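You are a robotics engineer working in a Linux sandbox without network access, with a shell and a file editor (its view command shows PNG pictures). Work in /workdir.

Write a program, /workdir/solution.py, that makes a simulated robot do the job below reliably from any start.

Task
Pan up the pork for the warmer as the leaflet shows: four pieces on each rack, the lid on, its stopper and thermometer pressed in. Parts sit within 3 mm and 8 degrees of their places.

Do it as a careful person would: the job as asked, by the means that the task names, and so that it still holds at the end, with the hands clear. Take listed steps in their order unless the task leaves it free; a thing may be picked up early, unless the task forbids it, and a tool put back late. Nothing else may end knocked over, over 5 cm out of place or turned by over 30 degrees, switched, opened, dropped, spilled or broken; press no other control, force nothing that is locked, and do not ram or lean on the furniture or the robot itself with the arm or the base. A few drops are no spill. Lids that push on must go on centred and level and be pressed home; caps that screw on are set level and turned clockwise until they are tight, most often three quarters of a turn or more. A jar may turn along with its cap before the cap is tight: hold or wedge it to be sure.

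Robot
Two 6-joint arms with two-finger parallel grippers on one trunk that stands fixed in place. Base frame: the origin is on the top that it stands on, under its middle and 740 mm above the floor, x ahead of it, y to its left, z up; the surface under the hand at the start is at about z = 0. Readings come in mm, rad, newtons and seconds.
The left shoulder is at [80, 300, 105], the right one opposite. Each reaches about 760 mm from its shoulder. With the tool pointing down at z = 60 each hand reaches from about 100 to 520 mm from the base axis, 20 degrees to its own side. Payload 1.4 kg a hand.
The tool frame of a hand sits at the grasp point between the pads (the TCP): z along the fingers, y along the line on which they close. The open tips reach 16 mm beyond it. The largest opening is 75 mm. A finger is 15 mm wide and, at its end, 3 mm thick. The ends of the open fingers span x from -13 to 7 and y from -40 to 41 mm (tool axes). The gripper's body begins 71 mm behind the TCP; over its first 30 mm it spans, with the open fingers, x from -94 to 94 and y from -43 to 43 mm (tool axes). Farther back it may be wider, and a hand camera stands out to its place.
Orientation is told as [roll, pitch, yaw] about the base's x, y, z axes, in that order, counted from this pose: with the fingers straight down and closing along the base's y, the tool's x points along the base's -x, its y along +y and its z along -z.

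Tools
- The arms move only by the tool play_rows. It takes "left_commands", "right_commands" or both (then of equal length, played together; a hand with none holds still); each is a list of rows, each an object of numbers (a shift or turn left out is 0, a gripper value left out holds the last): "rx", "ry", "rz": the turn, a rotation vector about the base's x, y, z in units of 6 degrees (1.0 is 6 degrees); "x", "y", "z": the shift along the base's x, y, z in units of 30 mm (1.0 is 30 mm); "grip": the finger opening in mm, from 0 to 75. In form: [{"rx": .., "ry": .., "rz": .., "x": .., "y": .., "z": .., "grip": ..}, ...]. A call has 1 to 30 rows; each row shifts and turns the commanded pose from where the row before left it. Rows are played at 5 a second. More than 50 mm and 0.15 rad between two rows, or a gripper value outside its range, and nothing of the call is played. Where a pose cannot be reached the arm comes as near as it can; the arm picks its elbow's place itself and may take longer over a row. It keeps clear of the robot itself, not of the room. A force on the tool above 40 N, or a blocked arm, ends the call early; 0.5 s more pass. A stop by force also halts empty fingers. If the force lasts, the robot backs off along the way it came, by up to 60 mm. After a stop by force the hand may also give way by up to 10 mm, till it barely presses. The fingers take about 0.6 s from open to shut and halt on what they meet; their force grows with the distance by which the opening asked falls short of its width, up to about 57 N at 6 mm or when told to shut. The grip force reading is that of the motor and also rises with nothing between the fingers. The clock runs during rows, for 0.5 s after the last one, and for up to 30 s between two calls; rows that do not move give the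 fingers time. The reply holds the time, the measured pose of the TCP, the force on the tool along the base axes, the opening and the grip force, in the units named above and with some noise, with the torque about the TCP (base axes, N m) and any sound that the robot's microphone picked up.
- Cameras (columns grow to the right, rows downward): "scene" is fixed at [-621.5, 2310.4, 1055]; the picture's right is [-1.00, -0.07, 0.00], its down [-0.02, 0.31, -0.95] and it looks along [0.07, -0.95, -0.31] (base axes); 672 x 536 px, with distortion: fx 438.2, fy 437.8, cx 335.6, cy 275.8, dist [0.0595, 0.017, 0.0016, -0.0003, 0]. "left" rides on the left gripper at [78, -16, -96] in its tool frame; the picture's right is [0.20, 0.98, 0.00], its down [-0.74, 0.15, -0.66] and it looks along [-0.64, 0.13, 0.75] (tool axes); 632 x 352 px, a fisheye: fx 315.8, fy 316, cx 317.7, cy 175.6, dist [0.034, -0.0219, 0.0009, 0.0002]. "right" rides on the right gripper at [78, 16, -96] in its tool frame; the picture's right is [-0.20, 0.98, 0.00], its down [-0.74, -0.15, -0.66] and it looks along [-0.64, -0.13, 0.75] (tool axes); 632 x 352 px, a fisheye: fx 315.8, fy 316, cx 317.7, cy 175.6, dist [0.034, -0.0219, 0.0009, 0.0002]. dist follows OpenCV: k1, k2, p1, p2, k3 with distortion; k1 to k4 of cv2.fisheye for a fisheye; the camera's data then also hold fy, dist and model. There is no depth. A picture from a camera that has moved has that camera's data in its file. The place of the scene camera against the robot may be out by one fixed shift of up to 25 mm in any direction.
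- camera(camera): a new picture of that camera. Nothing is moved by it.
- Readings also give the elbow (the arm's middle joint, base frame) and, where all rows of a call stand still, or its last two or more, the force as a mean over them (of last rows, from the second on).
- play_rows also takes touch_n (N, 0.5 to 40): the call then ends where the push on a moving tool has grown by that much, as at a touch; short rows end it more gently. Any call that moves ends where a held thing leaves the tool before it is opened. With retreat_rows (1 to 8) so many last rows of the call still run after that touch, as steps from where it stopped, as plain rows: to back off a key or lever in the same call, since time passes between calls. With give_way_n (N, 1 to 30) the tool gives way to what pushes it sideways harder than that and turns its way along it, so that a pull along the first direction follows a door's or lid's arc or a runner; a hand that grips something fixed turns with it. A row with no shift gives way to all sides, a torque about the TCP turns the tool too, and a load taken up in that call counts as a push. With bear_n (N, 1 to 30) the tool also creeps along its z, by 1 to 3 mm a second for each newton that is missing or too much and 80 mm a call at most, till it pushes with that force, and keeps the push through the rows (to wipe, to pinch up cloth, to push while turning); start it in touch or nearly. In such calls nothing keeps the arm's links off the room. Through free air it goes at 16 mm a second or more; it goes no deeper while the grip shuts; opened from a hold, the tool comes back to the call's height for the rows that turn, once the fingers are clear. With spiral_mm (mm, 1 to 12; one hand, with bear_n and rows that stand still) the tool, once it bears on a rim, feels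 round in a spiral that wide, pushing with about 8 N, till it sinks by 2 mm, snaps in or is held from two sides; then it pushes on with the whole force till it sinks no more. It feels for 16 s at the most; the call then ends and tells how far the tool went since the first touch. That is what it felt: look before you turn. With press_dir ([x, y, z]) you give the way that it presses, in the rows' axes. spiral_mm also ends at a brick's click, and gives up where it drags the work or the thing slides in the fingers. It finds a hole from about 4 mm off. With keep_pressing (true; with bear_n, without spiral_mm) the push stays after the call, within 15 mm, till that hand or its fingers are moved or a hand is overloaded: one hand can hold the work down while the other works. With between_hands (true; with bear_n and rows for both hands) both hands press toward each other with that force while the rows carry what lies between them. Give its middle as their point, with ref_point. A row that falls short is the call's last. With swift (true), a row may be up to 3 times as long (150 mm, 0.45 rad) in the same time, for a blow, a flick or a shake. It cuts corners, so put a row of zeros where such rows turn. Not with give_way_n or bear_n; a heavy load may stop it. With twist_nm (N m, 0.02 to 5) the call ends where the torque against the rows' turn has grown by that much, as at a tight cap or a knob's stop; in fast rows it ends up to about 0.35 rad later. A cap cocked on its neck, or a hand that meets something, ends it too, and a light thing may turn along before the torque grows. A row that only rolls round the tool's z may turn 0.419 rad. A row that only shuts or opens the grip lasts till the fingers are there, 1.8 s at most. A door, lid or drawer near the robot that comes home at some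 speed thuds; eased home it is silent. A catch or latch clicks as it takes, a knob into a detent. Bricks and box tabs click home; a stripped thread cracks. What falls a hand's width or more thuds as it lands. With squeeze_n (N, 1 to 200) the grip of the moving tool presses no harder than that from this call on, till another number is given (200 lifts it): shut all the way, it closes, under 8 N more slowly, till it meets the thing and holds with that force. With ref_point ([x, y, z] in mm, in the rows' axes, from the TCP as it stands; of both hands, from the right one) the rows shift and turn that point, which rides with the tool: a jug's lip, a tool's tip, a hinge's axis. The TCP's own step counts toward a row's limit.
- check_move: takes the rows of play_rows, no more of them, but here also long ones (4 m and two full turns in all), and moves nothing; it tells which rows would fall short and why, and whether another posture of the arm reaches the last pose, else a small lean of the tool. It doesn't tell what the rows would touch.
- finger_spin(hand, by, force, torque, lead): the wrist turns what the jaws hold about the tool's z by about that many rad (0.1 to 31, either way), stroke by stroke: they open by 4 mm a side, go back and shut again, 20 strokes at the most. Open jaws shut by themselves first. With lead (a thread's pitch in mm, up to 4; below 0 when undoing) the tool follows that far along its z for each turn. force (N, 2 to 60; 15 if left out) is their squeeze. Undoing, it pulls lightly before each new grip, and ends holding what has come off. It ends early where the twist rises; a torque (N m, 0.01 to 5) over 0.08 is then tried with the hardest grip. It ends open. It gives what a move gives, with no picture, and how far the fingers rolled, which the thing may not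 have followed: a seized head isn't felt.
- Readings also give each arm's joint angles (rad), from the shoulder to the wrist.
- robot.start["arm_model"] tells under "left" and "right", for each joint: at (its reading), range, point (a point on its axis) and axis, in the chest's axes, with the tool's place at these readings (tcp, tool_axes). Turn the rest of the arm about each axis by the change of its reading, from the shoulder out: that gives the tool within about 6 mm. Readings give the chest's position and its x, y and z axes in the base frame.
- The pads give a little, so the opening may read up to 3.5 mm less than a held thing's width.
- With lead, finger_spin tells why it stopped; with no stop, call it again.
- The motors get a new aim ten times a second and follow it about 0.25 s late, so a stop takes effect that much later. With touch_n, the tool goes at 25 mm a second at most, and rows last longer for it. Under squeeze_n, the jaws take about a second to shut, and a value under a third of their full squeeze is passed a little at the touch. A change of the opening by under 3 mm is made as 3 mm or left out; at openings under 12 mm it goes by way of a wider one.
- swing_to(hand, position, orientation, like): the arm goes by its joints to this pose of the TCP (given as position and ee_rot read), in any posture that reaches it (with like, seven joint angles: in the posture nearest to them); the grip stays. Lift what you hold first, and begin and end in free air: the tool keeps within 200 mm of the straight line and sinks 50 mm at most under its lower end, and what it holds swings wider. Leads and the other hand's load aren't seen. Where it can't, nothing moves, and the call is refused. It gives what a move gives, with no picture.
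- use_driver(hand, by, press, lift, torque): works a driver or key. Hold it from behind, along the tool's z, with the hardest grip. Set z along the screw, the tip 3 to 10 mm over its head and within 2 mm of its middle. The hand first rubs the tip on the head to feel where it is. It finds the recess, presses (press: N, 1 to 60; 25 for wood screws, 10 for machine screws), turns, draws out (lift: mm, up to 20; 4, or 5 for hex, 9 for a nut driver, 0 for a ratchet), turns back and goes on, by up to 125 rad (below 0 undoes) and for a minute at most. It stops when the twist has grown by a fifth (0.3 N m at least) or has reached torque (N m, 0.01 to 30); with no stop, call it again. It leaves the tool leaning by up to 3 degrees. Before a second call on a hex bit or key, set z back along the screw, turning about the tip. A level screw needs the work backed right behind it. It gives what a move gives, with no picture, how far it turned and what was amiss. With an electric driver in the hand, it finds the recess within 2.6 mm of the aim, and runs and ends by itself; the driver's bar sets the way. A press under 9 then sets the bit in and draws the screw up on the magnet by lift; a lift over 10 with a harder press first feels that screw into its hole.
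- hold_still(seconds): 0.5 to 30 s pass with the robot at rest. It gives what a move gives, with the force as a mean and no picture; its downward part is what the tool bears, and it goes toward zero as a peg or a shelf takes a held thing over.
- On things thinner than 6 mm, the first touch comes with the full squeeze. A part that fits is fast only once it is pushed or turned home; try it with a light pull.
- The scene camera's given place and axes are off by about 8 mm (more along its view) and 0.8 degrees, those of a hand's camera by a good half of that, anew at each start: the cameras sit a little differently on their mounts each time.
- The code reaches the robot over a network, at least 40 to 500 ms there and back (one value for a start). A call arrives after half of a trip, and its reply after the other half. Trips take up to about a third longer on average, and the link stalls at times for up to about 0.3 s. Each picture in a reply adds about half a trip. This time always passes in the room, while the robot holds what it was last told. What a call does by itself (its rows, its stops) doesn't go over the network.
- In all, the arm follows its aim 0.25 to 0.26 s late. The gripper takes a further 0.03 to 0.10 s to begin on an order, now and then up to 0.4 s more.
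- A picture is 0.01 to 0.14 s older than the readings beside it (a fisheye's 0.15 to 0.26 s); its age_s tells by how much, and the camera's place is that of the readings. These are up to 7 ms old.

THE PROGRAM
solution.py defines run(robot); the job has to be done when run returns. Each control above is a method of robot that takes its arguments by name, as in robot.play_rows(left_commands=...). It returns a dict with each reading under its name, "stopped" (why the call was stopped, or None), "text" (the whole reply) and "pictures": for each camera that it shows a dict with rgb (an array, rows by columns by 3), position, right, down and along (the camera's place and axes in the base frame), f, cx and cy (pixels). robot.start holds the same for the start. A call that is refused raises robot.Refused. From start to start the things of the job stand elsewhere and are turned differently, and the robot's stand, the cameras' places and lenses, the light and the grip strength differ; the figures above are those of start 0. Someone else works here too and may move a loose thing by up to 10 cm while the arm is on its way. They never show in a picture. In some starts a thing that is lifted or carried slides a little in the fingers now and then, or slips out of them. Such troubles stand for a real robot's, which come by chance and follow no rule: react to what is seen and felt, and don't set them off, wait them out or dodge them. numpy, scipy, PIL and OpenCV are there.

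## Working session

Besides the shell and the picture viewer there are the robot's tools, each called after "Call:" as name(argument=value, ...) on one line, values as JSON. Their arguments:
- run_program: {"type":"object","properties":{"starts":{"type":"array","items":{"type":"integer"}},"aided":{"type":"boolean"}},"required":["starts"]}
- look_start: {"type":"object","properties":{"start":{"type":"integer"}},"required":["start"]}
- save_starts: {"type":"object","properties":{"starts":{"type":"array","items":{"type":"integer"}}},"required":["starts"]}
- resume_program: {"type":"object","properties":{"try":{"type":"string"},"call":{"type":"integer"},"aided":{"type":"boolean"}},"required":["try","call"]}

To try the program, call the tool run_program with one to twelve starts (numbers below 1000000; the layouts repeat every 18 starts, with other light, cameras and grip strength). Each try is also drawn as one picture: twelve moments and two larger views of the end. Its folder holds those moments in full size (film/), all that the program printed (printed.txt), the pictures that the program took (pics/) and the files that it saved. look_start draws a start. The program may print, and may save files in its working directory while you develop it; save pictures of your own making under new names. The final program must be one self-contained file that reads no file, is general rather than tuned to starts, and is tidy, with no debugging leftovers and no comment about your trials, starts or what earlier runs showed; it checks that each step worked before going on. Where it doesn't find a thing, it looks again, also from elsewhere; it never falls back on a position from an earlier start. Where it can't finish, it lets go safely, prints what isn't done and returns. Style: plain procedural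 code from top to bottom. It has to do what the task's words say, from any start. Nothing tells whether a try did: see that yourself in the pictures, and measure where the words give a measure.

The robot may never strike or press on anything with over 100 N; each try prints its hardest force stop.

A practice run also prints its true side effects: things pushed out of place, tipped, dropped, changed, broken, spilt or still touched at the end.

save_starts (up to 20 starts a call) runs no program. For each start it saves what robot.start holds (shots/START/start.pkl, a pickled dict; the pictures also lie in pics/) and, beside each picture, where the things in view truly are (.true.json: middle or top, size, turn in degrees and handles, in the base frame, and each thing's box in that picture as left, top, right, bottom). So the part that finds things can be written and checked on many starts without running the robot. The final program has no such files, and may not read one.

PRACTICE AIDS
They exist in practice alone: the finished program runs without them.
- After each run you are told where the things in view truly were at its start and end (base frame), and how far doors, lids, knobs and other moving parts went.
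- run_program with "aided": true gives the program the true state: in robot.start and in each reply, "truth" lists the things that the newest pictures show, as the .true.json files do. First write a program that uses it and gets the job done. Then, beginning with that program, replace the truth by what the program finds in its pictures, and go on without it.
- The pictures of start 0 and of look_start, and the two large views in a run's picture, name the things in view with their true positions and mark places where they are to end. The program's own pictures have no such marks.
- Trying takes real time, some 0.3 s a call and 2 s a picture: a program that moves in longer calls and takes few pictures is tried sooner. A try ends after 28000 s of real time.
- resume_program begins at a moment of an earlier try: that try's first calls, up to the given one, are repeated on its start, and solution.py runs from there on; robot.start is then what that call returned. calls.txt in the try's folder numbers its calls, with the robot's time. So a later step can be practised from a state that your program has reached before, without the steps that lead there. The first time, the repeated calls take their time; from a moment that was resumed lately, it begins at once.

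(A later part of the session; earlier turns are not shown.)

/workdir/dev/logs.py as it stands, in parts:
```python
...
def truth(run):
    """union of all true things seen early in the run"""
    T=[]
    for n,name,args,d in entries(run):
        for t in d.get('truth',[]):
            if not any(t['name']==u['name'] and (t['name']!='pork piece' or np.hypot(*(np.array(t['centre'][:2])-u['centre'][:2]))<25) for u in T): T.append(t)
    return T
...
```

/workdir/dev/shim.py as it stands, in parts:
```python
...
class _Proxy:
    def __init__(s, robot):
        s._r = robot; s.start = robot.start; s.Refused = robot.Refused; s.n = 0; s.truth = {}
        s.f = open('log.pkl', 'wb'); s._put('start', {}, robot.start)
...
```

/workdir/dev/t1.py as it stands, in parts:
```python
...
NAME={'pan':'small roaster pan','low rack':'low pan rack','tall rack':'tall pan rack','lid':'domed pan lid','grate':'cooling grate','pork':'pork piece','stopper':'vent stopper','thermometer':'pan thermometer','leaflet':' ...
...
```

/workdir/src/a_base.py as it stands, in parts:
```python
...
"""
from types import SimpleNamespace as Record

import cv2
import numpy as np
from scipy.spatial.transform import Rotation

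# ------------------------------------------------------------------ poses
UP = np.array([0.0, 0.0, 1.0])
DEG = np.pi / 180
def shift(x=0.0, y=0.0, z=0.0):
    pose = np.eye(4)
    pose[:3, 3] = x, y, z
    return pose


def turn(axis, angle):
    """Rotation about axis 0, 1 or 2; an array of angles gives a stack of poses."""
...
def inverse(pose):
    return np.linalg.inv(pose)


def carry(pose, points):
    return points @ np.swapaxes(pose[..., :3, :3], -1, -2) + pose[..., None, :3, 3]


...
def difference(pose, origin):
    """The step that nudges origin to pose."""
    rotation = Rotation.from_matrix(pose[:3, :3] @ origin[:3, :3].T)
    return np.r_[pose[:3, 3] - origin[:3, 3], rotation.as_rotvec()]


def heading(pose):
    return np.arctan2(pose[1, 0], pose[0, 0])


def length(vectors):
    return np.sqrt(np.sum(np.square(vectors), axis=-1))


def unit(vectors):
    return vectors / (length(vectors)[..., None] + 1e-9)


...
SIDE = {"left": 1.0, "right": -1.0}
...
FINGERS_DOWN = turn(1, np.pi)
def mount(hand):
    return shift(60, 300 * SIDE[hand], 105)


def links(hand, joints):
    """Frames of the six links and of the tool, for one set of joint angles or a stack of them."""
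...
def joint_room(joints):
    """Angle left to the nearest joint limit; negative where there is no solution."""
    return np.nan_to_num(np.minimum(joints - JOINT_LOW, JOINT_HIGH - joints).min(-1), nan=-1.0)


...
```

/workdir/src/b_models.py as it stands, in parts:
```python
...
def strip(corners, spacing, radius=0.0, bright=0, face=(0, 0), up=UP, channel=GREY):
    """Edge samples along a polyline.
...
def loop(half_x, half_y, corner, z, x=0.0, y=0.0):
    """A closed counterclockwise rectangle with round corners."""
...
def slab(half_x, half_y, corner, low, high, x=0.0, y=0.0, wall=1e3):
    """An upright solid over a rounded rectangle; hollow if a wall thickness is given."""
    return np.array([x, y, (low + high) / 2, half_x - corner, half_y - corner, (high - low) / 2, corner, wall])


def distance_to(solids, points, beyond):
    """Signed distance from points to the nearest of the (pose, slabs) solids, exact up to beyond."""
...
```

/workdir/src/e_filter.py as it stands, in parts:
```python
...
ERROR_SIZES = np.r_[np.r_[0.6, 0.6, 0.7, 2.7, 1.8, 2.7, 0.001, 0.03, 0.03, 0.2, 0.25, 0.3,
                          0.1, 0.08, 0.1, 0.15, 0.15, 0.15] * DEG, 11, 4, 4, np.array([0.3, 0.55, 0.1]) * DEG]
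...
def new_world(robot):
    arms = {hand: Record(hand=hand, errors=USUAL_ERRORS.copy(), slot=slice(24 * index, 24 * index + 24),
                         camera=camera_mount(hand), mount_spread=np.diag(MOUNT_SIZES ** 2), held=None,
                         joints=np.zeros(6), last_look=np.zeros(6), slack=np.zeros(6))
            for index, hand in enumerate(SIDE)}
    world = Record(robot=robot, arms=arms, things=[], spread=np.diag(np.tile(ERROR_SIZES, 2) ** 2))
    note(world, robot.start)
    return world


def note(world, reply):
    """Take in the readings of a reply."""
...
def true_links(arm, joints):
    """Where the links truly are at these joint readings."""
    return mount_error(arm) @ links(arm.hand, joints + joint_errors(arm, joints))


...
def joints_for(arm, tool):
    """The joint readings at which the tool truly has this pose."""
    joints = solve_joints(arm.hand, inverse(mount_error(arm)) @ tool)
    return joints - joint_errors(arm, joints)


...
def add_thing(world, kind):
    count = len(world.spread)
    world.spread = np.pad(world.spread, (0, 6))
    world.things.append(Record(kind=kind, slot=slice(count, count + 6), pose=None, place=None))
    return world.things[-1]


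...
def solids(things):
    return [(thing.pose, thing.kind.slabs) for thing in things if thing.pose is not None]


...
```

View /workdir/v/a.jpg

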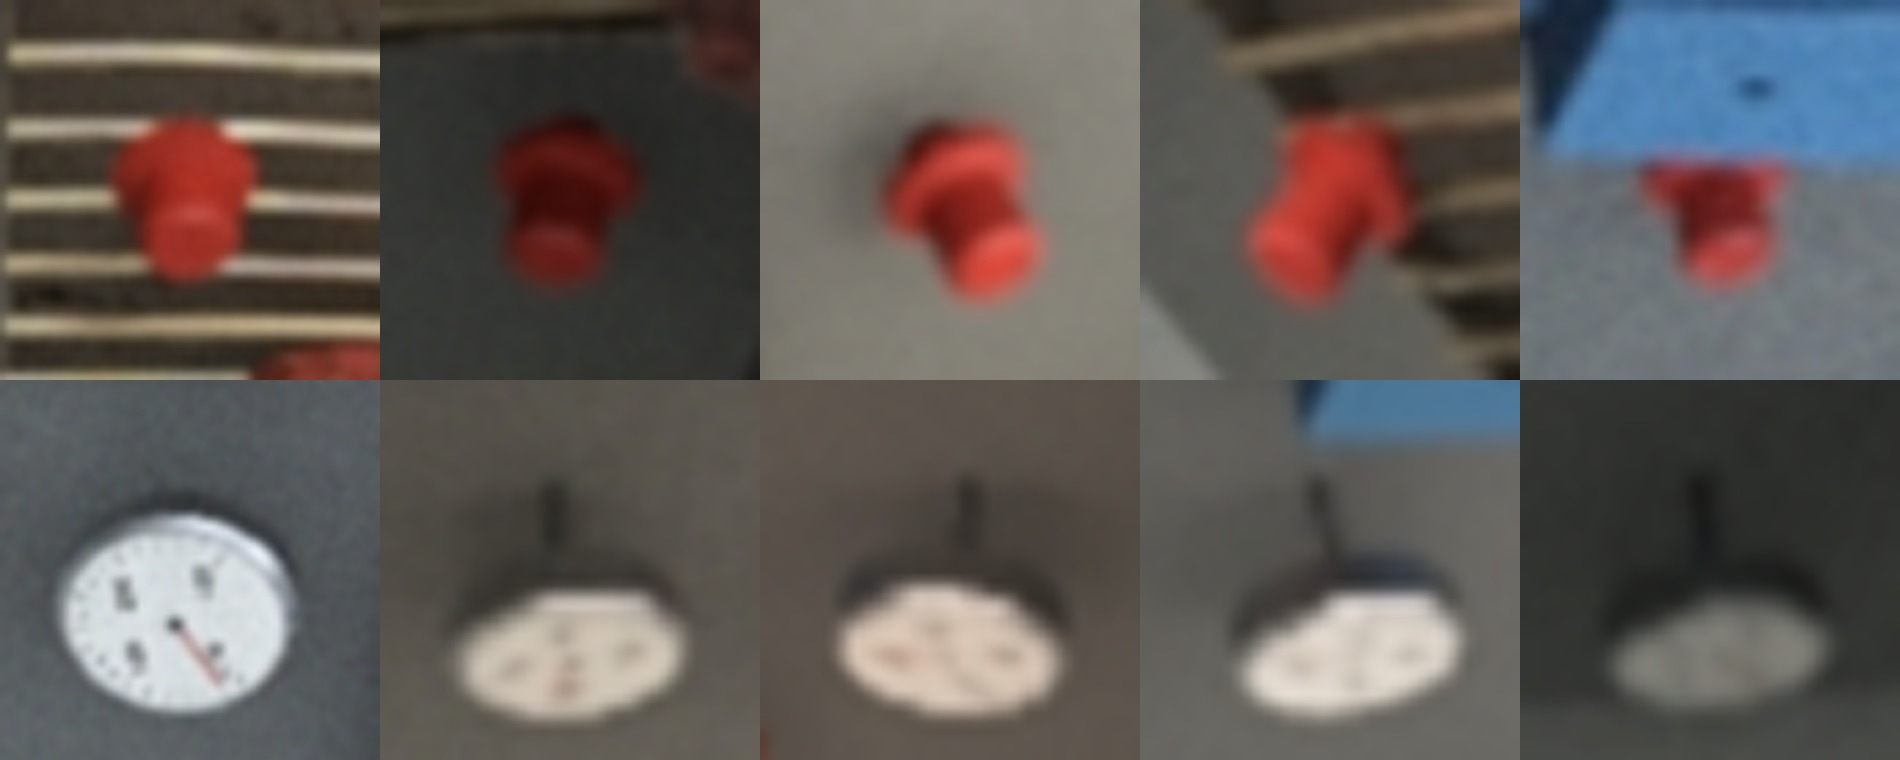

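```bash
cd /workdir; cat > src/g_space.py <<'E'
# ------------------------------------------------------------------ free space

WALL_X = 768.0
FIXTURES = [(shift(), np.array([slab(55, 55, 55, 0, 110), slab(32, 32, 32, 0, 900)]))]
FIXTURES += [(mount(hand), np.array([slab(100, 36, 0, -105, -98), slab(40, 40, 40, -105, 35)])) for hand in SIDE]
UPPER_ARM_BALLS = [(1, 0, 0, z, 36) for z in (60, 110, 160, 210)]
ARM_BALLS = ([(2, 0, 0, 0, 42)] + [(2, -60, 0, z, 34) for z in (45, 95, 145, 195, 245)]
             + [(3, 0, 0, 37, 36), (4, 0, 0, 0, 36), (5, 0, 0, 42, 32)])
LEVERS = np.array([400, 400, 350, 230, 190, 130])
MARGIN_ON_THE_WAY = 18.0


def hand_balls(arm, opening):
    """Balls that fill the gripper and its camera, as rows of link, x, y, z and radius."""
    balls = [(x, y, -86, 16) for x in (-9, -32, -55, -78) for y in (-27, 0, 27)] + [(25, 0, -105, 18), (55, 0, -112, 18)]
    balls += [(*carry(arm.camera, np.array([[x, y, -12]]))[0], 13) for x in (-9, 9) for y in (-9, 9)]
    for z in (14.5, 10, 5, 0, -6, -13, -21, -30, -40, -51, -63):
        back, radius = (np.interp(-z, (-16, 10.4, 53.3), values) for values in ((-5.5, -27, -64), (1.3, 3.8, 12.7)))
        count = round((6.7 - back) / max(2 * radius, 5) + 0.5)
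        balls += [(x, side * (opening / 2 + radius), z, radius) for side in (1, -1)
                  for x in np.linspace(back + radius, 6.7 - radius, count)]
    return np.insert(balls, 0, 6, axis=1)


def hull(kind):
    """Points on the edges of a thing's slabs."""
    spacing = np.clip(kind.slabs[:, 3:5].max() / 6, 8, 18)
    return np.vstack([strip(loop(half_x + corner, half_y + corner, corner, z + side * half_z, x, y), spacing)[:, :3]
                      for x, y, z, half_x, half_y, half_z, corner, _ in kind.slabs for side in (-1, 1)])


def placed_balls(frames, balls):
    balls = np.array(balls, float)
    frames = frames[..., balls[:, 0].astype(int), :3, :]
    return np.einsum("...ij,...j->...i", frames[..., :3], balls[:, 1:4]) + frames[..., 3], balls[:, 4]


def obstacles(world, arm, skip=()):
    """The solids that an arm has to keep clear of, the other arm among them."""
    other = next(other for other in world.arms.values() if other is not arm)
    balls = UPPER_ARM_BALLS + ARM_BALLS + [(6, x, 0, z, 48) for x, z in ((-55, -75), (0, -75), (65, -100), (-10, -20))]
    centres, radii = placed_balls(true_links(other, other.joints), balls)
    drums = np.array([slab(r, r, r, z - r, z + r, x, y) for (x, y, z), r in zip(centres, radii)])
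    things = [thing for thing in world.things if not any(thing is skipped for skipped in (arm.held, *skip))]
    return FIXTURES + [(shift(), drums)] + solids(things)


def clearance(arm, joints, around, opening, load=None):
    """The gap that the arm, and the points of a load in its tool frame, leave at each of these postures."""
    balls = [ARM_BALLS, hand_balls(arm, opening)]
    if load is not None:
        balls.append(np.c_[np.full(len(load), 6), load, np.zeros(len(load))])
    gaps = []
    for batch in np.array_split(joints, len(joints) // 100 + 1):
        frames = true_links(arm, batch)
        centres, radii = placed_balls(frames, np.vstack(balls))
        gap = np.minimum(distance_to(around, centres, 62), np.minimum(centres[..., 2], WALL_X - centres[..., 0]))
        own, own_radii = placed_balls(frames, UPPER_ARM_BALLS)
        hand = slice(len(ARM_BALLS), None)
        gap[:, hand] = np.minimum(gap[:, hand], (length(centres[:, hand, None] - own[:, None]) - own_radii).min(-1))
        gaps.append((gap - radii).min(-1))
    return np.concatenate(gaps)


def load_of(arm):
    return carry(arm.held.grip, hull(arm.held.kind)) if arm.held else None


def route(world, arm, goal, opening):
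    """Postures from the present one to goal whose straight connections are free and keep a load level."""
    around, load, ends = obstacles(world, arm), load_of(arm), np.array([arm.joints, goal])
    opening = max(opening, arm.opening)
    end_gaps = clearance(arm, ends, around, opening, load) - 1.5

    def tilts(joints):
        return np.arccos(np.clip((links(arm.hand, joints)[:, 6] @ arm.held.grip)[:, 2, 2], -1, 1))

    def free(joints):
        needed = np.minimum((end_gaps + 0.08 * length((joints[:, None] - ends) * LEVERS)).min(1), MARGIN_ON_THE_WAY)
        level = tilts(joints) < tilts(ends).max() + arm.held.kind.sway if arm.held else True
        return level & (clearance(arm, joints, around, opening, load) > needed)

    def connected(first, second):
        return free(np.linspace(first, second, int(length((second - first) * LEVERS) / 12) + 2)).all()

    if connected(*ends):
        return ends
    for _ in range(3):
        shares = np.clip(world.random.uniform(-0.3, 1.3, (400, 1)), 0, 1)
        strays = world.random.normal((0, -0.2, -0.1, 0, 0, 0), 0.35, (400, 6)) * world.random.uniform(0.2, 1.3, (400, 1))
        vias = ends[0] + shares * (ends[1] - ends[0]) + strays
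        vias = vias[joint_room(vias) > 0.08]
        nodes = np.vstack([ends, vias[free(vias)][:90]])
        costs, checked = length((nodes[:, None] - nodes) * LEVERS) + 80, set()
        while len(checked) < 300:
            totals, previous = dijkstra(costs, indices=1, return_predecessors=True)
            if np.isinf(totals[0]):
                break
            path = [0]
            while path[-1] != 1:
                path.append(previous[path[-1]])
            for edge in set(zip(path, path[1:])) - checked:
                checked.add(edge)
                if not connected(*nodes[list(edge)]):
                    costs[edge] = costs[edge[::-1]] = np.inf
                    break
            else:
                return nodes[path]
    raise Setback("no free way for the " + arm.hand + " arm")


E
cat > src/h_move.py <<'E'
# ------------------------------------------------------------------ moves

ROW_KEYS, ROW_UNIT = ("x", "y", "z", "rx", "ry", "rz"), np.array([30, 30, 30, 6 * DEG, 6 * DEG, 6 * DEG])
PARKED = np.array([-1.3, -0.3, 1.5, 1.4, 1.57, 0.0])


def play(world, arm, steps, opening=None, **options):
    """Play shifts and turns of the tool; a stop that was not asked for is a setback."""
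    grip = {} if opening is None else {"grip": float(opening)}
    rows = [dict(zip(ROW_KEYS, (step / ROW_UNIT).tolist()), **grip) for step in steps]
    for first in range(0, len(rows), 30):
        reply = note(world, world.robot.play_rows(**{arm.hand + "_commands": rows[first:first + 30]}, **options))
        if reply["stopped"] and "bear_n" not in options:
            raise Setback(f"the {arm.hand} arm was stopped: {reply['stopped']}")
    return reply


def eased(rows):
    """Shares of a way at the ends of at least this many rows, of which the first and the last are short."""
    sizes = np.r_[0, 0.5, np.ones(max(int(np.ceil(rows)) - 1, 0)), 0.5]
    return np.cumsum(sizes) / sizes.sum()


def travel(world, arm, goal, opening=None):
    """Go to a posture by a free way."""
    postures = route(world, arm, goal, opening or 0)
    pace, steps = (32, 0.1) if arm.held else (46, 0.14), []
    for start, end in zip(postures, postures[1:]):
        shares = np.linspace(0, 1, 40)[:, None]
        tools = links(arm.hand, start + shares * (end - start))[:, 6]
        bits = np.array([difference(after, before) for before, after in zip(tools, tools[1:])])
        rows = np.r_[0, np.cumsum((length(bits.reshape(-1, 2, 3)) / pace).max(1))]
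        tools = links(arm.hand, start + np.interp(eased(rows[-1]) * rows[-1], rows, shares[:, 0])[:, None] * (end - start))[:, 6]
        steps += [difference(after, before) for before, after in zip(tools, tools[1:])]
    play(world, arm, steps + [np.zeros(6)], opening)


def step_to(arm, tool):
    """The shift and turn to command so that the tool truly gets to this pose."""
    joints = joints_for(arm, tool) - arm.slack
    if joint_room(joints) < 0:
        raise Setback(f"out of the {arm.hand} arm's reach")
    return difference(links(arm.hand, joints)[6], links(arm.hand, arm.joints)[6])


def slide(world, arm, tool, pace=15.0, **options):
    """Move the tool straight to a pose, by pace mm a row."""
    step = step_to(arm, tool)
    shares = np.diff(eased(max(length(step[:3]) / pace, length(step[3:]) / 0.06)))
    play(world, arm, shares[:, None] * step, **options)


def settle(world, arm, tool, within=0.7):
    """Take out what friction and sag have left of a move."""
    for _ in range(4):
        step = step_to(arm, tool)
        if length(step[:3]) < within and length(step[3:]) < within / 80:
            break
        slide(world, arm, tool)


def grip(world, arm, opening, squeeze=200):
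    play(world, arm, [np.zeros(6)], opening, squeeze_n=squeeze)


def park(world, arm):
    if length((arm.joints - PARKED) * LEVERS) > 40:
        travel(world, arm, PARKED)


def make_room(world, arm):
    """Get the other arm out of this one's way."""
    for other in world.arms.values():
        if other is not arm and not other.held:
            park(world, other)


E
python3 - <<'E'
s=open('/workdir/src/a_base.py').read()
s=s.replace("from scipy.spatial.transform import Rotation\n","from scipy.sparse.csgraph import dijkstra\nfrom scipy.spatial.transform import Rotation\n\n\nclass Setback(Exception):\n    \"\"\"A step went wrong in a way that a fresh look and another try may mend.\"\"\"\n\n")
s=s.replace("from types import SimpleNamespace as Record\n","")
s=s.replace("class Setback","class Record:\n    \"\"\"A bag of named values.\"\"\"\n\n    def __init__(self, **values):\n        vars(self).update(values)\n\n\nclass Setback")
s=s.replace('"""\n\nimport cv2','"""\nimport cv2')
open('/workdir/src/a_base.py','w').write(s)
s=open('/workdir/src/g_space.py').read()
s=s.replace("if not any(thing is skipped for skipped in (arm.held, *skip))]","if thing not in (arm.held, *skip)]")
open('/workdir/src/g_space.py','w').write(s)
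E
head -30 src/a_base.py; cat dev/layouts.py | head -40; ls shots/0 shots/0/pics; cat shots/0/pics/*scene.true.json | head -c 1500
```

```text
"""Pan up the pork: two racks with four pieces each, then the lid, its stopper and its thermometer.

Lengths are in mm and poses are 4 x 4 matrices in the frame of the table.  The hand cameras fit
models of the parts; one Kalman filter holds the poses of the parts and the errors of both arms.
"""
import cv2
import numpy as np
from scipy.sparse.csgraph import dijkstra
from scipy.spatial.transform import Rotation


class Record:
    """A bag of named values."""

    def __init__(self, **values):
        vars(self).update(values)


class Setback(Exception):
    """A step went wrong in a way that a fresh look and another try may mend."""


# ------------------------------------------------------------------ poses

UP = np.array([0.0, 0.0, 1.0])
DEG = np.pi / 180


def shift(x=0.0, y=0.0, z=0.0):
    pose = np.eye(4)
import json,glob,numpy as np,cv2,pickle
ims=[]
for s in range(18):
    T={}
    th=json.load(open(f'shots/{s}/pics/000_scene.true.json'))['things']
    d=pickle.load(open(f'shots/{s}/start.pkl','rb'))
    im=np.full((420,700,3),255,np.uint8)
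    def P(x,y): return (int(350-y*0.4),int(350-x*0.4))
    for t in th:
        c=t['centre'];a=np.radians(t['yaw']);u=np.array([np.cos(a),np.sin(a)]);v=np.array([-u[1],u[0]])
        pts=[np.array(c[:2])+i*u*t['size'][0]/2+j*v*t['size'][1]/2 for i,j in[(1,1),(1,-1),(-1,-1),(-1,1)]]
        col={'pork piece':(0,0,200),'small roaster pan':(0,0,0),'low pan rack':(0,160,0),'tall pan rack':(200,160,0),'domed pan lid':(200,0,200),'vent stopper':(0,0,255),'pan thermometer':(255,0,0),'cooling grate':(0,160,200),'leaflet':(128,128,128)}.get(t['name'],(0,255,255))
        cv2.polylines(im,[np.array([P(*p) for p in pts])],True,col,2)
        cv2.line(im,P(*c[:2]),P(*(np.array(c[:2])+u*t['size'][0]/2)),col,1)
        if t['name']!='pork piece' or t['tilt']: print(s,t['name'],t['centre'],t['size'],t['yaw'],t['tilt'],t['foot_top_z'])
    for y in(300,-300): cv2.circle(im,P(60,y),20,(0,0,0),-1); cv2.circle(im,P(60,y),int(500*.4),(200,200,200),1)
    cv2.putText(im,str(s),(10,30),0,1,(0,0,0),2)
    print(s,d['left_position'],d['right_position'],d['pictures']['scene']['position'],d['pictures']['scene']['along'],d['chest position'])
    cv2.rectangle(im,(0,0),(699,419),(0,0,0),1)
    ims.append(im)
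for k in range(2):
    cv2.imwrite(f'v/lay{k}.png',np.vstack([np.hstack(ims[9*k+3*r:9*k+3*r+3]) for r in range(3)]))
shots/0:
pics
start.pkl

shots/0/pics:
000_left.json
000_left.png
000_left.true.json
000_right.json
000_right.png
000_right.true.json
000_scene.json
000_scene.png
000_scene.true.json
{"time_s": 0.0, "things": [{"name": "small roaster pan", "centre": [322.0, 311.0, 30.0], "size": [316.0, 184.0, 60.0], "yaw": 178.0, "tilt": 0, "foot_top_z": [0.0, 60.0], "box": [151, 326, 221, 353]}, {"name": "low pan rack", "centre": [93.0, 589.0, 21.0], "size": [272.0, 125.0, 41.0], "yaw": 66.0, "tilt": 0, "foot_top_z": [0.0, 41.0], "box": [180, 356, 242, 391]}, {"name": "tall pan rack", "centre": [427.0, 593.0, 47.0], "size": [272.0, 152.0, 93.0], "yaw": -95.0, "tilt": 0, "foot_top_z": [0.0, 93.0], "box": [106, 345, 170, 388]}, {"name": "pork piece", "centre": [273.0, 111.0, 20.0], "size": [101.0, 44.0, 40.0], "yaw": 32.0, "tilt": 0, "foot_top_z": [0.0, 40.0], "box": [201, 321, 220, 328]}, {"name": "pork piece", "centre": [232.0, -60.0, 38.0], "size": [101.0, 44.0, 40.0], "yaw": 20.0, "tilt": 0, "foot_top_z": [18.0, 58.0], "box": [228, 307, 236, 314]}, {"name": "pork piece", "centre": [328.0, -310.0, 20.0], "size": [101.0, 44.0, 40.0], "yaw": 170.0, "tilt": 0, "foot_top_z": [0.0, 40.0], "box": [220, 295, 232, 303]}, {"name": "pork piece", "centre": [406.0, -16.0, 38.0], "size": [101.0, 44.0, 40.0], "yaw": 124.0, "tilt": 0, "foot_top_z": [18.0, 58.0], "box": [190, 309, 200, 319]}, {"name": "pork piece", "centre": [630.0, -56.0, 20.0], "size": [101.0, 44.0, 40.0], "yaw": 136.0, "tilt": 0, "foot_top_z": [0.0, 40.0]}, {"name": "pork piece", "centre": [469.0, -287.0, 29.0], "size": [101.0, 44.0, 40.0], "yaw": -88.0, "tilt": 14, "foot_top_z": [-2.0, 61.0], "box": [197, 295, 206
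```

```bash
cd /workdir; python3 - <<'E'
s=open('src/g_space.py').read()
a=s.index('def obstacles');b=s.index('def clearance')
s=s[:a]+'''def obstacles(world, skip=None):
    return FIXTURES + solids(thing for thing in world.things if thing is not skip) + world.unexplored


def other_arm(world, arm):
    return world.arms["left" if arm.hand == "right" else "right"]


def as_solid(arm):
    balls = UPPER_ARM_BALLS + ARM_BALLS + [(6, x, 0, z, 48) for x, z in ((-55, -75), (0, -75), (65, -100), (-10, -20))]
    centres, radii = placed_balls(true_links(arm, arm.joints), balls)
    return shift(), np.array([slab(r, r, r, z - r, z + r, x, y) for (x, y, z), r in zip(centres, radii)])


'''+s[b:]
s=s.replace("""    around, load, ends = obstacles(world, arm), load_of(arm), np.array([arm.joints, goal])
    opening = max(opening, arm.opening)""","""    around = obstacles(world, arm.held) + [as_solid(other_arm(world, arm))]
    ends, load, opening = np.array([arm.joints, goal]), load_of(arm), max(opening, arm.opening)""")
open('src/g_space.py','w').write(s)
s=open('src/h_move.py').read()
s=s[:s.index('def park')]+'''def make_room(world, arm):
    """Get the other arm out of this one's way."""
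    other = other_arm(world, arm)
    if length((other.joints - PARKED) * LEVERS) > 40:
        travel(world, other, PARKED)


'''
open('src/h_move.py','w').write(s)
s=open('src/e_filter.py').read()
s=s.replace("""things=[], spread=np.diag(np.tile(ERROR_SIZES, 2) ** 2))""","""things=[], spread=np.diag(np.tile(ERROR_SIZES, 2) ** 2),
                   unexplored=[], random=np.random.default_rng(0))""")
s=s.replace("pose=None, place=None))","pose=None, place=None, seen=False, covered=False))")
open('src/e_filter.py','w').write(s)
E
cat > src/j_plan.py <<'E'
# ------------------------------------------------------------------ grasps and plans

BACKED_OFF = shift(15, 0, -65)
FIRST_LIFT = 45.0


def allow_grasps(kind, height, tip_depth, yaw, pitches, tilts, **traits):
    """Give a kind its grasps round a point at this height, which the finger tips pass by tip_depth.

    The hand pitches about the line on which it closes and tilts across it; both are given in
    degrees as the largest angle, the step, and the angle that counts as one unit of cost.
    """
    poses, costs = [], []
    for pitch in np.arange(-pitches[0], pitches[0] + 1, pitches[1]) * DEG:
        for tilt in np.arange(-tilts[0], tilts[0] + 1, tilts[1]) * DEG:
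            beyond = np.clip((tip_depth - 6 * abs(np.sin(pitch))) / np.cos(pitch), 3.5, 14)
            poses.append(shift(z=height) @ turn(2, yaw) @ turn(0, tilt) @ turn(1, pitch) @ FINGERS_DOWN @ shift(z=beyond - 16))
            costs.append((pitch / DEG / pitches[2]) ** 2 + abs(tilt) / DEG / tilts[2])
    vars(kind).update(grasps=np.array(poses), grasp_costs=np.array(costs), **traits)


allow_grasps(PORK, 20, 10.5, 0, (50, 10, 40), (20, 10, 8), width=42, opening=56, squeeze=5.5, sway=25 * DEG, press=0)
for rack, deck in ((LOW_RACK, LOW_DECK), (TALL_RACK, TALL_DECK)):
    allow_grasps(rack, deck + 22, 12, np.pi / 2, (48, 8, 40), (0, 1, 1), width=4, opening=36, squeeze=200, sway=12 * DEG, press=0)
allow_grasps(LID, 107.3, 14, 0, (50, 10, 50), (50, 10, 60), width=10, opening=44, squeeze=200, sway=12 * DEG, press=0)
allow_grasps(STOPPER, 22, 7, 0, (56, 4, 30), (0, 1, 1), width=16, opening=40, squeeze=30, sway=40 * DEG, press=15)
allow_grasps(THERMOMETER, 32, 5, 0, (56, 4, 30), (0, 1, 1), width=42, opening=58, squeeze=30, sway=40 * DEG, press=15)


def pose_of(place):
    return place.parent.pose @ place.offset if place.parent else place.offset


def symmetries(kind):
    return turn(2, np.arange(0, 2 * np.pi, kind.period or np.pi / 18))


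def stroke_costs(arm, tools, strokes, around, opening, wanted):
    """What tight joints and tight gaps make straight strokes of the tool cost; infinite where they can't be made."""
    costs = np.full(wanted.shape, np.inf)
    samples = np.repeat(tools[wanted][:, None], 4, axis=1)
    samples[..., :3, 3] += np.linspace(0, 1, 4)[:, None] * np.broadcast_to(strokes, wanted.shape + (3,))[wanted][:, None]
    joints = joints_for(arm, samples)
    room, gap = joint_room(joints).min(1), np.zeros(len(joints))
    gap[room > 0.05] = clearance(arm, joints[room > 0.05].reshape(-1, 6), around, opening).reshape(-1, 4).min(1)
    costs[wanted] = np.where(gap > 0.5, 4 * np.maximum(0.25 - room, 0) + 0.15 * np.maximum(7 - gap, 0), np.inf)
    return costs


def access(world, arm, thing, pose, grasps, rise=None):
    """Per grasp, the best way to have a hand at a thing with this pose and to get both away from there.

    With a rise the thing must go straight up by so much; without, it may also come toward the arm.
    """
    kind, around = thing.kind, obstacles(world, thing)
    turns = symmetries(kind)
    tools = pose @ turns[:, None] @ grasps
    balls = hand_balls(arm, kind.opening)
    fits = (distance_to([(shift(), kind.slabs)], carry(grasps, balls[:, 1:4]), 20) > balls[:, 4]).all(1)
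    costs = stroke_costs(arm, tools, tools[..., :3, :3] @ BACKED_OFF[:3, 3], around, kind.opening, np.tile(fits, (len(turns), 1)))
    lifts, lift_costs = np.zeros(costs.shape + (3,)), np.full(costs.shape, np.inf)
    inward, points = unit((mount(arm.hand) - pose)[:3, 3] * [1, 1, 0]), carry(pose, hull(kind))
    for slant in (0,) if rise else (0, 0.4, 0.9):
        lift = (rise or FIRST_LIFT) * (UP + slant * inward)
        if slant == 0 or distance_to(around, points + np.linspace(0.3, 1, 4)[:, None, None] * lift, 4).min() > 3:
            wanted = np.isfinite(costs) & np.isinf(lift_costs)
            lifts[wanted] = lift
            lift_costs[wanted] = stroke_costs(arm, tools, lift, around, kind.width, wanted)[wanted] + slant
    best = (costs + lift_costs).argmin(0), np.arange(len(grasps))
    return Record(costs=(costs + lift_costs)[best], turns=turns[best[0]], lifts=lifts[best])


def transfer(arm, thing, place, taking, giving):
    costs = thing.kind.grasp_costs + taking.costs + giving.costs
    best = costs.argmin()
    return Record(arm=arm, thing=thing, place=place, cost=costs[best], lift=taking.lifts[best],
                  grasp=taking.turns[best] @ thing.kind.grasps[best])


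def free_spots(world, thing):
    """Places on the grate or the table where a thing would lie free, those between the arms first."""
    grate = next(other for other in world.things if other.kind is GRATE)
    around, points = obstacles(world, thing), hull(thing.kind)
    draws = world.random.uniform((90, -260, 0), (520, 330, np.pi), (2500, 3))
    for x, y, yaw in draws[np.argsort(np.hypot(draws[:, 0] - 280, draws[:, 1]) * world.random.uniform(1, 3, len(draws)))]:
        pose = shift(x, y) @ turn(2, yaw)
        on_grate = thing.kind is PORK and grate.pose is not None and np.all(
            np.abs(carry(inverse(grate.pose) @ pose, points)[:, :2]) < (146, 128))
        others = [solid for solid in around if not (on_grate and solid[1] is GRATE.slabs)]
        pose[2, 3] = GRATE_TOP if on_grate else 0
        if distance_to(others, carry(pose, points), 16).min() > 15:
            yield Record(kind=thing.kind, parent=None, offset=pose, rise=None)


def choose_transfer(world, things, places):
    """The best way to get one of these things to one of these places, or to a spot on the way there."""
    arms, grasps = list(world.arms.values()), things[0].kind.grasps
    taking = {(arm, thing): access(world, arm, thing, thing.pose, grasps) for arm in arms for thing in things}
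    giving = {(arm, place): access(world, arm, things[0], pose_of(place), grasps, place.rise) for arm in arms for place in places}
    plans = [transfer(arm, thing, place, taking[arm, thing], giving[arm, place])
             for arm in arms for thing in things for place in places]
    relays = []
    if min(plan.cost for plan in plans) > 3.5:
        thing = min(things, key=lambda thing: min(taking[arm, thing].costs.min() for arm in arms))
        for spot, _ in zip(free_spots(world, thing), range(120)):
            there = {arm: access(world, arm, thing, spot.offset, grasps) for arm in arms}
            first = min((transfer(arm, thing, spot, taking[arm, thing], there[arm]) for arm in arms), key=lambda plan: plan.cost)
            first.cost = 2.5 + first.cost / 3 + (0.5 if spot.offset[2, 3] == 0 else 0) + min(
                transfer(arm, thing, place, there[arm], giving[arm, place]).cost for arm in arms for place in places)
            if np.isfinite(first.cost):
                relays.append(first)
            if len(relays) == 12:
                break
    best = min(plans + relays, key=lambda plan: plan.cost)
    if np.isinf(best.cost):
        raise Setback(f"no arm can bring the {things[0].kind.name} to its place")
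    return best


E
cat > src/l_job.py <<'E'
# ------------------------------------------------------------------ the job

PAN_FLOOR, LID_SEAT = 2.0, 58.0
SLOTS = (-104.7, -40.0, 40.0, 104.7)


def steps_of_the_leaflet(world):
    """The places to fill, step by step."""
    pan, low_rack, tall_rack, lid = (next(thing for thing in world.things if thing.kind is kind)
                                     for kind in (PAN, LOW_RACK, TALL_RACK, LID))

    def place(kind, parent, offset, rise):
        return Record(kind=kind, parent=parent, offset=offset, rise=rise)

    def slots(rack, deck, rise):
        return [place(PORK, rack, shift(x, 0, deck + 1.2) @ turn(2, np.pi / 2), rise) for x in SLOTS]

    return [[place(LOW_RACK, pan, shift(z=PAN_FLOOR), 78)], slots(low_rack, LOW_DECK, 65),
            [place(TALL_RACK, pan, shift(z=PAN_FLOOR), 78)], slots(tall_rack, TALL_DECK, 52),
            [place(LID, pan, shift(z=LID_SEAT), 60)],
            [place(STOPPER, lid, shift(-GROMMET_X, 0, GROMMET_Z - 10), 32)],
            [place(THERMOMETER, lid, shift(GROMMET_X, 0, GROMMET_Z - 25), 42)]]
E
cat > dev/k1.py <<'E'
# planning only, on true layouts
from t1 import *
import json,traceback
def layout(s):
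    d=pickle.load(open(f'shots/{s}/start.pkl','rb'));w=new_world(Record(start=d));T=json.load(open(f'shots/{s}/pics/000_scene.true.json'))['things']
    if os.path.exists(f'runs/006_start{s}'):
        T2=truth(f'runs/006_start{s}')
        if len(T2)>=len(T): T=T2
    for k in WANTED:
        t=add_thing(w,k)
        if k is HOLDER:
            if os.path.exists(f'/tmp/holder{s}.npy'): t.pose=np.load(f'/tmp/holder{s}.npy')
            continue
        u=[u for u in T if u['name']==NAME[k.name]]
        if not u: print('no',k.name);continue
        u=u[0];T.remove(u);h=(k.slabs[:,2]+k.slabs[:,5]).max()/2
        t.pose=shift(*u['centre'][:2],u['centre'][2]-h if k.name in SMALL else 0)@turn(2,u['yaw']*DEG)
    for a in w.arms.values(): a.joints=PARKED.copy()
    return w
def lean(T): return round(np.arccos(-T[2,2])/DEG)
def go(w,a,q,op):
    p=route(w,a,q,op);a.joints=q;return len(p)-2
def simulate(s):
    w=layout(s);t0=time.time();out=[]
    for places in steps_of_the_leaflet(w):
        k=places[0].kind
        for _ in range(14):
            todo=[p for p in places if not any(t.place is p for t in w.things)]
            if not todo: break
            things=[t for t in w.things if t.kind is k and t.place is None and t.pose is not None]
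            if not things: break
            try:
                p=choose_transfer(w,things,todo);a=p.arm;t=p.thing;o=other_arm(w,a);go(w,o,PARKED,75);T=t.pose@p.grasp
                v1=go(w,a,joints_for(a,T@BACKED_OFF),k.opening);a.held=t;t.grip=inverse(p.grasp);a.joints=joints_for(a,shift(*p.lift)@T);a.opening=k.width
                g=access(w,a,t,pose_of(p.place),p.grasp[None],p.place.rise);P=pose_of(p.place)@g.turns[0];T2=P@p.grasp
                v2=go(w,a,joints_for(a,shift(*g.lifts[0])@T2),0);a.held=None;t.pose=P;a.joints=joints_for(a,T2@BACKED_OFF);a.opening=k.opening
                if p.place.parent: t.place=p.place
                out.append(f"{k.name[:2]}{'' if p.place.parent else '*'}{a.hand[0].upper()}{lean(T)}/{round(np.arcsin(p.grasp[2,1])/DEG)}({p.cost:.1f}){'v'*v1}{'w'*v2}")
            except Setback as e:
                out.append(f'FAIL {k.name}: {e}')
                for a in w.arms.values(): a.held=None;a.joints=PARKED.copy()
                things[0].place=todo[0];things[0].pose=pose_of(todo[0])
    print(s,round(time.time()-t0),' '.join(out),flush=True)
if __name__=='__main__':
    for s in sys.argv[1:]: simulate(s)
E
export OMP_NUM_THREADS=1; (python3 dev/t1.py 0 1 2 3 5 6 > /tmp/a.txt 2>&1 &) ; timeout 560 python3 dev/k1.py 0 1 2 3 4 5 6 7 8 9 10 11 12 13 14 15 16 17
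```

```text
0 13 loL0/0(0.0)w poL0/0(0.6)w poL20/0(0.8) poL0/0(1.5)w po*R0/0(4.0)w poL10/0(1.4) ta*L24/0(4.6)ww taL8/0(1.5)ww poL31/10(4.0) po*R0/0(4.3)w poL10/0(1.7)w po*R20/0(4.3)w poL0/0(1.8)w po*L50/0(6.4)vw poR50/0(2.9)vw liL41/30(1.4)w stL40/0(2.0) thL40/0(3.4)vw
1 19 loL0/0(0.0)w poL10/0(0.6)w poL10/0(0.7) poR30/0(2.3)w poL40/0(2.3)v taL24/0(0.4)vw poR30/0(2.4)ww po*R0/0(3.1) poL10/0(0.6)w po*R51/10(4.5) poL10/0(0.6)w FAIL pork: no arm can bring the pork to its place liL41/30(1.4)w stR40/0(2.0)w thL32/0(2.8)
2 14 loL0/0(0.0)w poL0/0(0.6)w poL10/0(0.6) poR30/0(1.7)w po*R10/0(3.8)v poL0/0(1.2)w taL24/0(0.4)w poL30/0(1.6) poL40/0(2.0) po*R0/0(3.4) poL20/0(0.9)w FAIL pork: no arm can bring the pork to its place liL44/40(0.9) stL28/0(2.1)w thR28/0(2.5)w
3 78 loL0/0(0.0)w poL0/0(0.6)vw poL10/0(0.6)w poL20/0(1.4) poL40/0(2.6)v taL24/0(0.5)vw poR50/0(2.6)v po*R0/0(3.1)v poL10/0(0.6)w po*R20/0(3.2) poL10/0(0.6)vw po*R0/0(3.7) poL10/0(1.1)w liL30/-30(0.5)w stL24/0(1.3)vw FAIL thermometer: no arm can bring the thermometer to its place
4 14 loL0/0(0.5)w poL10/0(0.6)w poL10/0(0.7)w poL20/0(1.3) poL20/0(1.7)w taL24/0(0.4)w poL40/0(1.8) poR50/0(3.2)v po*R10/0(3.2)v poL10/0(0.6)w FAIL pork: no arm can bring the pork to its place liL30/-30(0.5)w stL40/0(2.0)v thR40/0(3.5)w
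5 9 loL0/0(0.0)w poL10/0(0.6)w poL10/0(0.7)w poL20/0(1.5)w poL40/0(2.4) taL24/0(0.4)vw poL20/0(2.7) poL14/10(3.0)vw po*R0/0(3.3) poL10/0(0.6)w po*R14/10(4.4) poL10/0(1.1) liL30/-30(0.5)w stL40/0(2.0)w thL28/0(2.4)vw
6 7 loL0/0(0.0)w poL0/0(0.6)w poL20/0(0.8) poL20/0(1.4) poL20/0(1.9) taL24/0(0.4)w poL40/0(1.8) poR40/0(2.0) po*R30/0(3.5)v poL10/0(0.8)w po*R0/0(3.7) poL10/0(1.2)w liL31/30(0.6)w stL44/0(2.8)vw thL40/0(3.4)
7 22 loL0/0(0.0)w poL30/0(1.2) poL20/0(1.2) poR40/0(2.3) po*R0/0(3.6)vw poL10/0(1.1)w taL24/0(0.5)w poR40/0(2.7) po*R30/0(3.3)v poL10/0(0.6)w FAIL pork: no arm can bring the pork to its place FAIL pork: no arm can bring the pork to its place FAIL lid: no arm can bring the lid to its place stL40/0(2.5)w thR40/0(3.4)w
8 22 loL0/0(0.0)w poL10/0(0.6)w poL30/0(1.5) poL20/0(2.2)w po*R20/0(3.7) poL10/0(1.1)w taL24/0(0.4)w poR40/0(3.2)v po*R0/0(3.2)v poL10/0(0.7)w po*R50/0(4.2) poL10/0(0.7)w FAIL pork: no arm can bring the pork to its place liL41/30(2.0)w stL52/0(4.6)vw thR36/0(3.3)w
9 7 loL0/0(0.0)w poR0/0(0.6)w poR10/0(0.8)w poR0/0(1.0)w poL20/0(1.5) taL16/0(0.6)w poR20/0(1.4)w poR10/0(1.4)w poR30/0(2.1)w poR14/-10(3.9)vw liL51/-10(1.2)w stL24/0(0.9)vw thR24/0(2.0)w
no pork
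10 15 loL0/0(0.0)w poR30/0(1.2)w poL30/0(1.2) poR10/0(1.2)w po*R10/0(4.1)w poL0/0(1.0)w taL16/0(0.3)w poR30/0(1.6) poR30/0(1.8)vww po*R0/0(3.3) poL20/0(0.8)w liR53/20(1.4)w stR36/0(1.7)vw thR44/0(3.8)vw
11 10 loL0/0(0.0)w poR0/0(0.6)w poR0/0(0.7)w poR10/0(1.1)w poR20/0(1.3)w ta*L16/0(4.5) taL16/0(1.4)w poR10/0(1.0) poR20/0(1.3) poR10/0(2.7)vw po*R31/10(5.8)w poL10/0(1.8)w liR48/-40(1.0)w stR24/0(1.0)vw thR28/0(2.3)w
12 6 loL0/0(0.0)w poL10/0(0.8)w poL20/0(0.8)w poL20/0(1.3) poL30/0(1.7)w taL24/0(0.4)w poL40/0(1.8) poL20/0(2.3)w po*R20/0(3.8) poL10/0(1.2) po*R0/0(3.7) poL10/0(1.2)w liL40/-40(0.7) stL36/0(1.9) thR36/0(3.0)w
13 18 loL0/0(0.0)w poL10/0(0.8)w poL20/0(0.9)w poR20/0(1.3) poL10/0(1.7)w taL16/0(0.2)w poR30/0(1.6) poR30/0(1.7)vww po*R10/0(3.3)v poL20/0(0.8)w po*R0/0(3.7)w poL10/0(1.2)w liL31/30(0.5)w stR44/0(3.1)w thR48/0(4.3)vw
14 9 loL0/0(0.0)w poL10/0(0.6)w poL20/0(0.8) poR20/0(1.3)w poL20/0(2.3) taL16/0(0.2)w poR30/0(1.6)w poR22/-10(3.0)ww po*R10/0(3.7) poL10/0(0.8)w po*R0/0(3.8) poL10/0(1.3)vw liL31/30(0.6)ww stL40/0(2.0)w thL24/0(2.1)w
15 8 loL0/0(0.0)w poL10/0(0.6)w poL0/0(0.7)w poL20/0(1.3) poL30/0(1.8) taL24/0(0.4)w poL40/0(1.8) poR40/0(2.2)w po*R10/0(3.2) poL10/0(0.6)vw po*R0/0(3.6)w poL10/0(1.1)vw liL30/-30(0.5)w stL32/0(1.6)w thR36/0(3.0)w
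16 40 loL0/0(0.0)w poL10/0(0.6)w poL10/0(0.7) poL20/0(1.3) po*R10/0(3.6) poL10/0(1.1)w taL24/0(0.4)w FAIL pork: no free way for the right arm FAIL pork: no free way for the right arm FAIL pork: no free way for the right arm po*R0/0(3.6) poL10/0(1.1) liL44/40(0.8) stR40/0(2.0)w thL44/0(3.8)
17 20 loL0/0(0.0)w poR0/0(0.6)w poR0/0(1.0)w poR20/0(1.8) poR22/10(3.3)vw taL16/0(0.3)w poR20/0(1.7) poR10/0(1.8)v po*R10/0(3.8)w poL10/0(0.8)w FAIL pork: no arm can bring the pork to its place liL36/30(0.7) stR28/0(1.1)w thR40/0(3.8)vw
```

```bash
cd /workdir; cat /tmp/a.txt | grep -v mounts; cat > dev/k2.py <<'E'
from k1 import *
for s in sys.argv[1:]:
    w=layout(s)
    for t in w.things:
        if t.kind is PORK and t.pose is not None or t.kind is LID:
            keep=w.things;w.things=[u for u in keep if u.kind is not PORK or u is t]
            c=[access(w,a,t,t.pose,t.kind.grasps).costs.min() for a in w.arms.values()]
            gaps={u.kind.name:round(distance_to(solids([u]),carry(t.pose,hull(t.kind)),30).min()) for u in w.things if u is not t and u.pose is not None}
            w.things=keep
            if min(c)>1.5: print(s,t.kind.name,t.pose[:3,3],round(heading(t.pose)/DEG),np.array(c),{k:v for k,v in gaps.items() if v<30})
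E
OMP_NUM_THREADS=1 python3 dev/k2.py 0 1 2 3 4 5 6 7 8 9 10 11 12 13 14 15 16 17
```

```text
0 [ 0. 12. 30.  7.] gauge [19.89 -5.35] -0.2 |
1 [ 0. 12. 29.  6.] gauge [-4.22  4.97] 0.4 | pork [-1.2  1.1 -3.2] 0.7 t0/3 BAD | pork [1.3 1.3 5.7] -0.4 t124/0 BAD |
2 [ 0. 11. 31.  7.] gauge [ 5.07 -1.65] 0.3 |
3 [ 0. 11. 28.  6.] gauge [-5.57 -3.59] -0.0 | ther [-1.7 -2.1  3.1] -0.0 BAD |
5 [ 0. 10. 26.  6.] gauge [-9.93  1.83] 0.6 | ther [-0.5 -0.2  3.7] -0.0 BAD |
6 [ 0. 11. 27.  6.] gauge [ 4.08 -1.95] -0.1 | pork [1.7 4.1 8.1] -1.3 t124/1 BAD |
0 pork [630. -56.   0.] 136 [1.55  inf] {}
1 pork [180.  18.   0.] -90 [inf inf] {'grate': 0}
2 pork [121. -15.   0.] -97 [inf inf] {'grate': 7}
4 pork [158. -42.   0.] -90 [inf inf] {'grate': 6}
7 pork [174.  61.   0.] -106 [inf inf] {'grate': 9}
7 pork [525.  64.   2.] 1 [inf inf] {'grate': 0, 'lid': -2}
8 pork [ 262. -281.    0.] 178 [inf inf] {'grate': 7}
no pork
17 pork [ 180. -301.    0.] 89 [inf inf] {'grate': 0}
```

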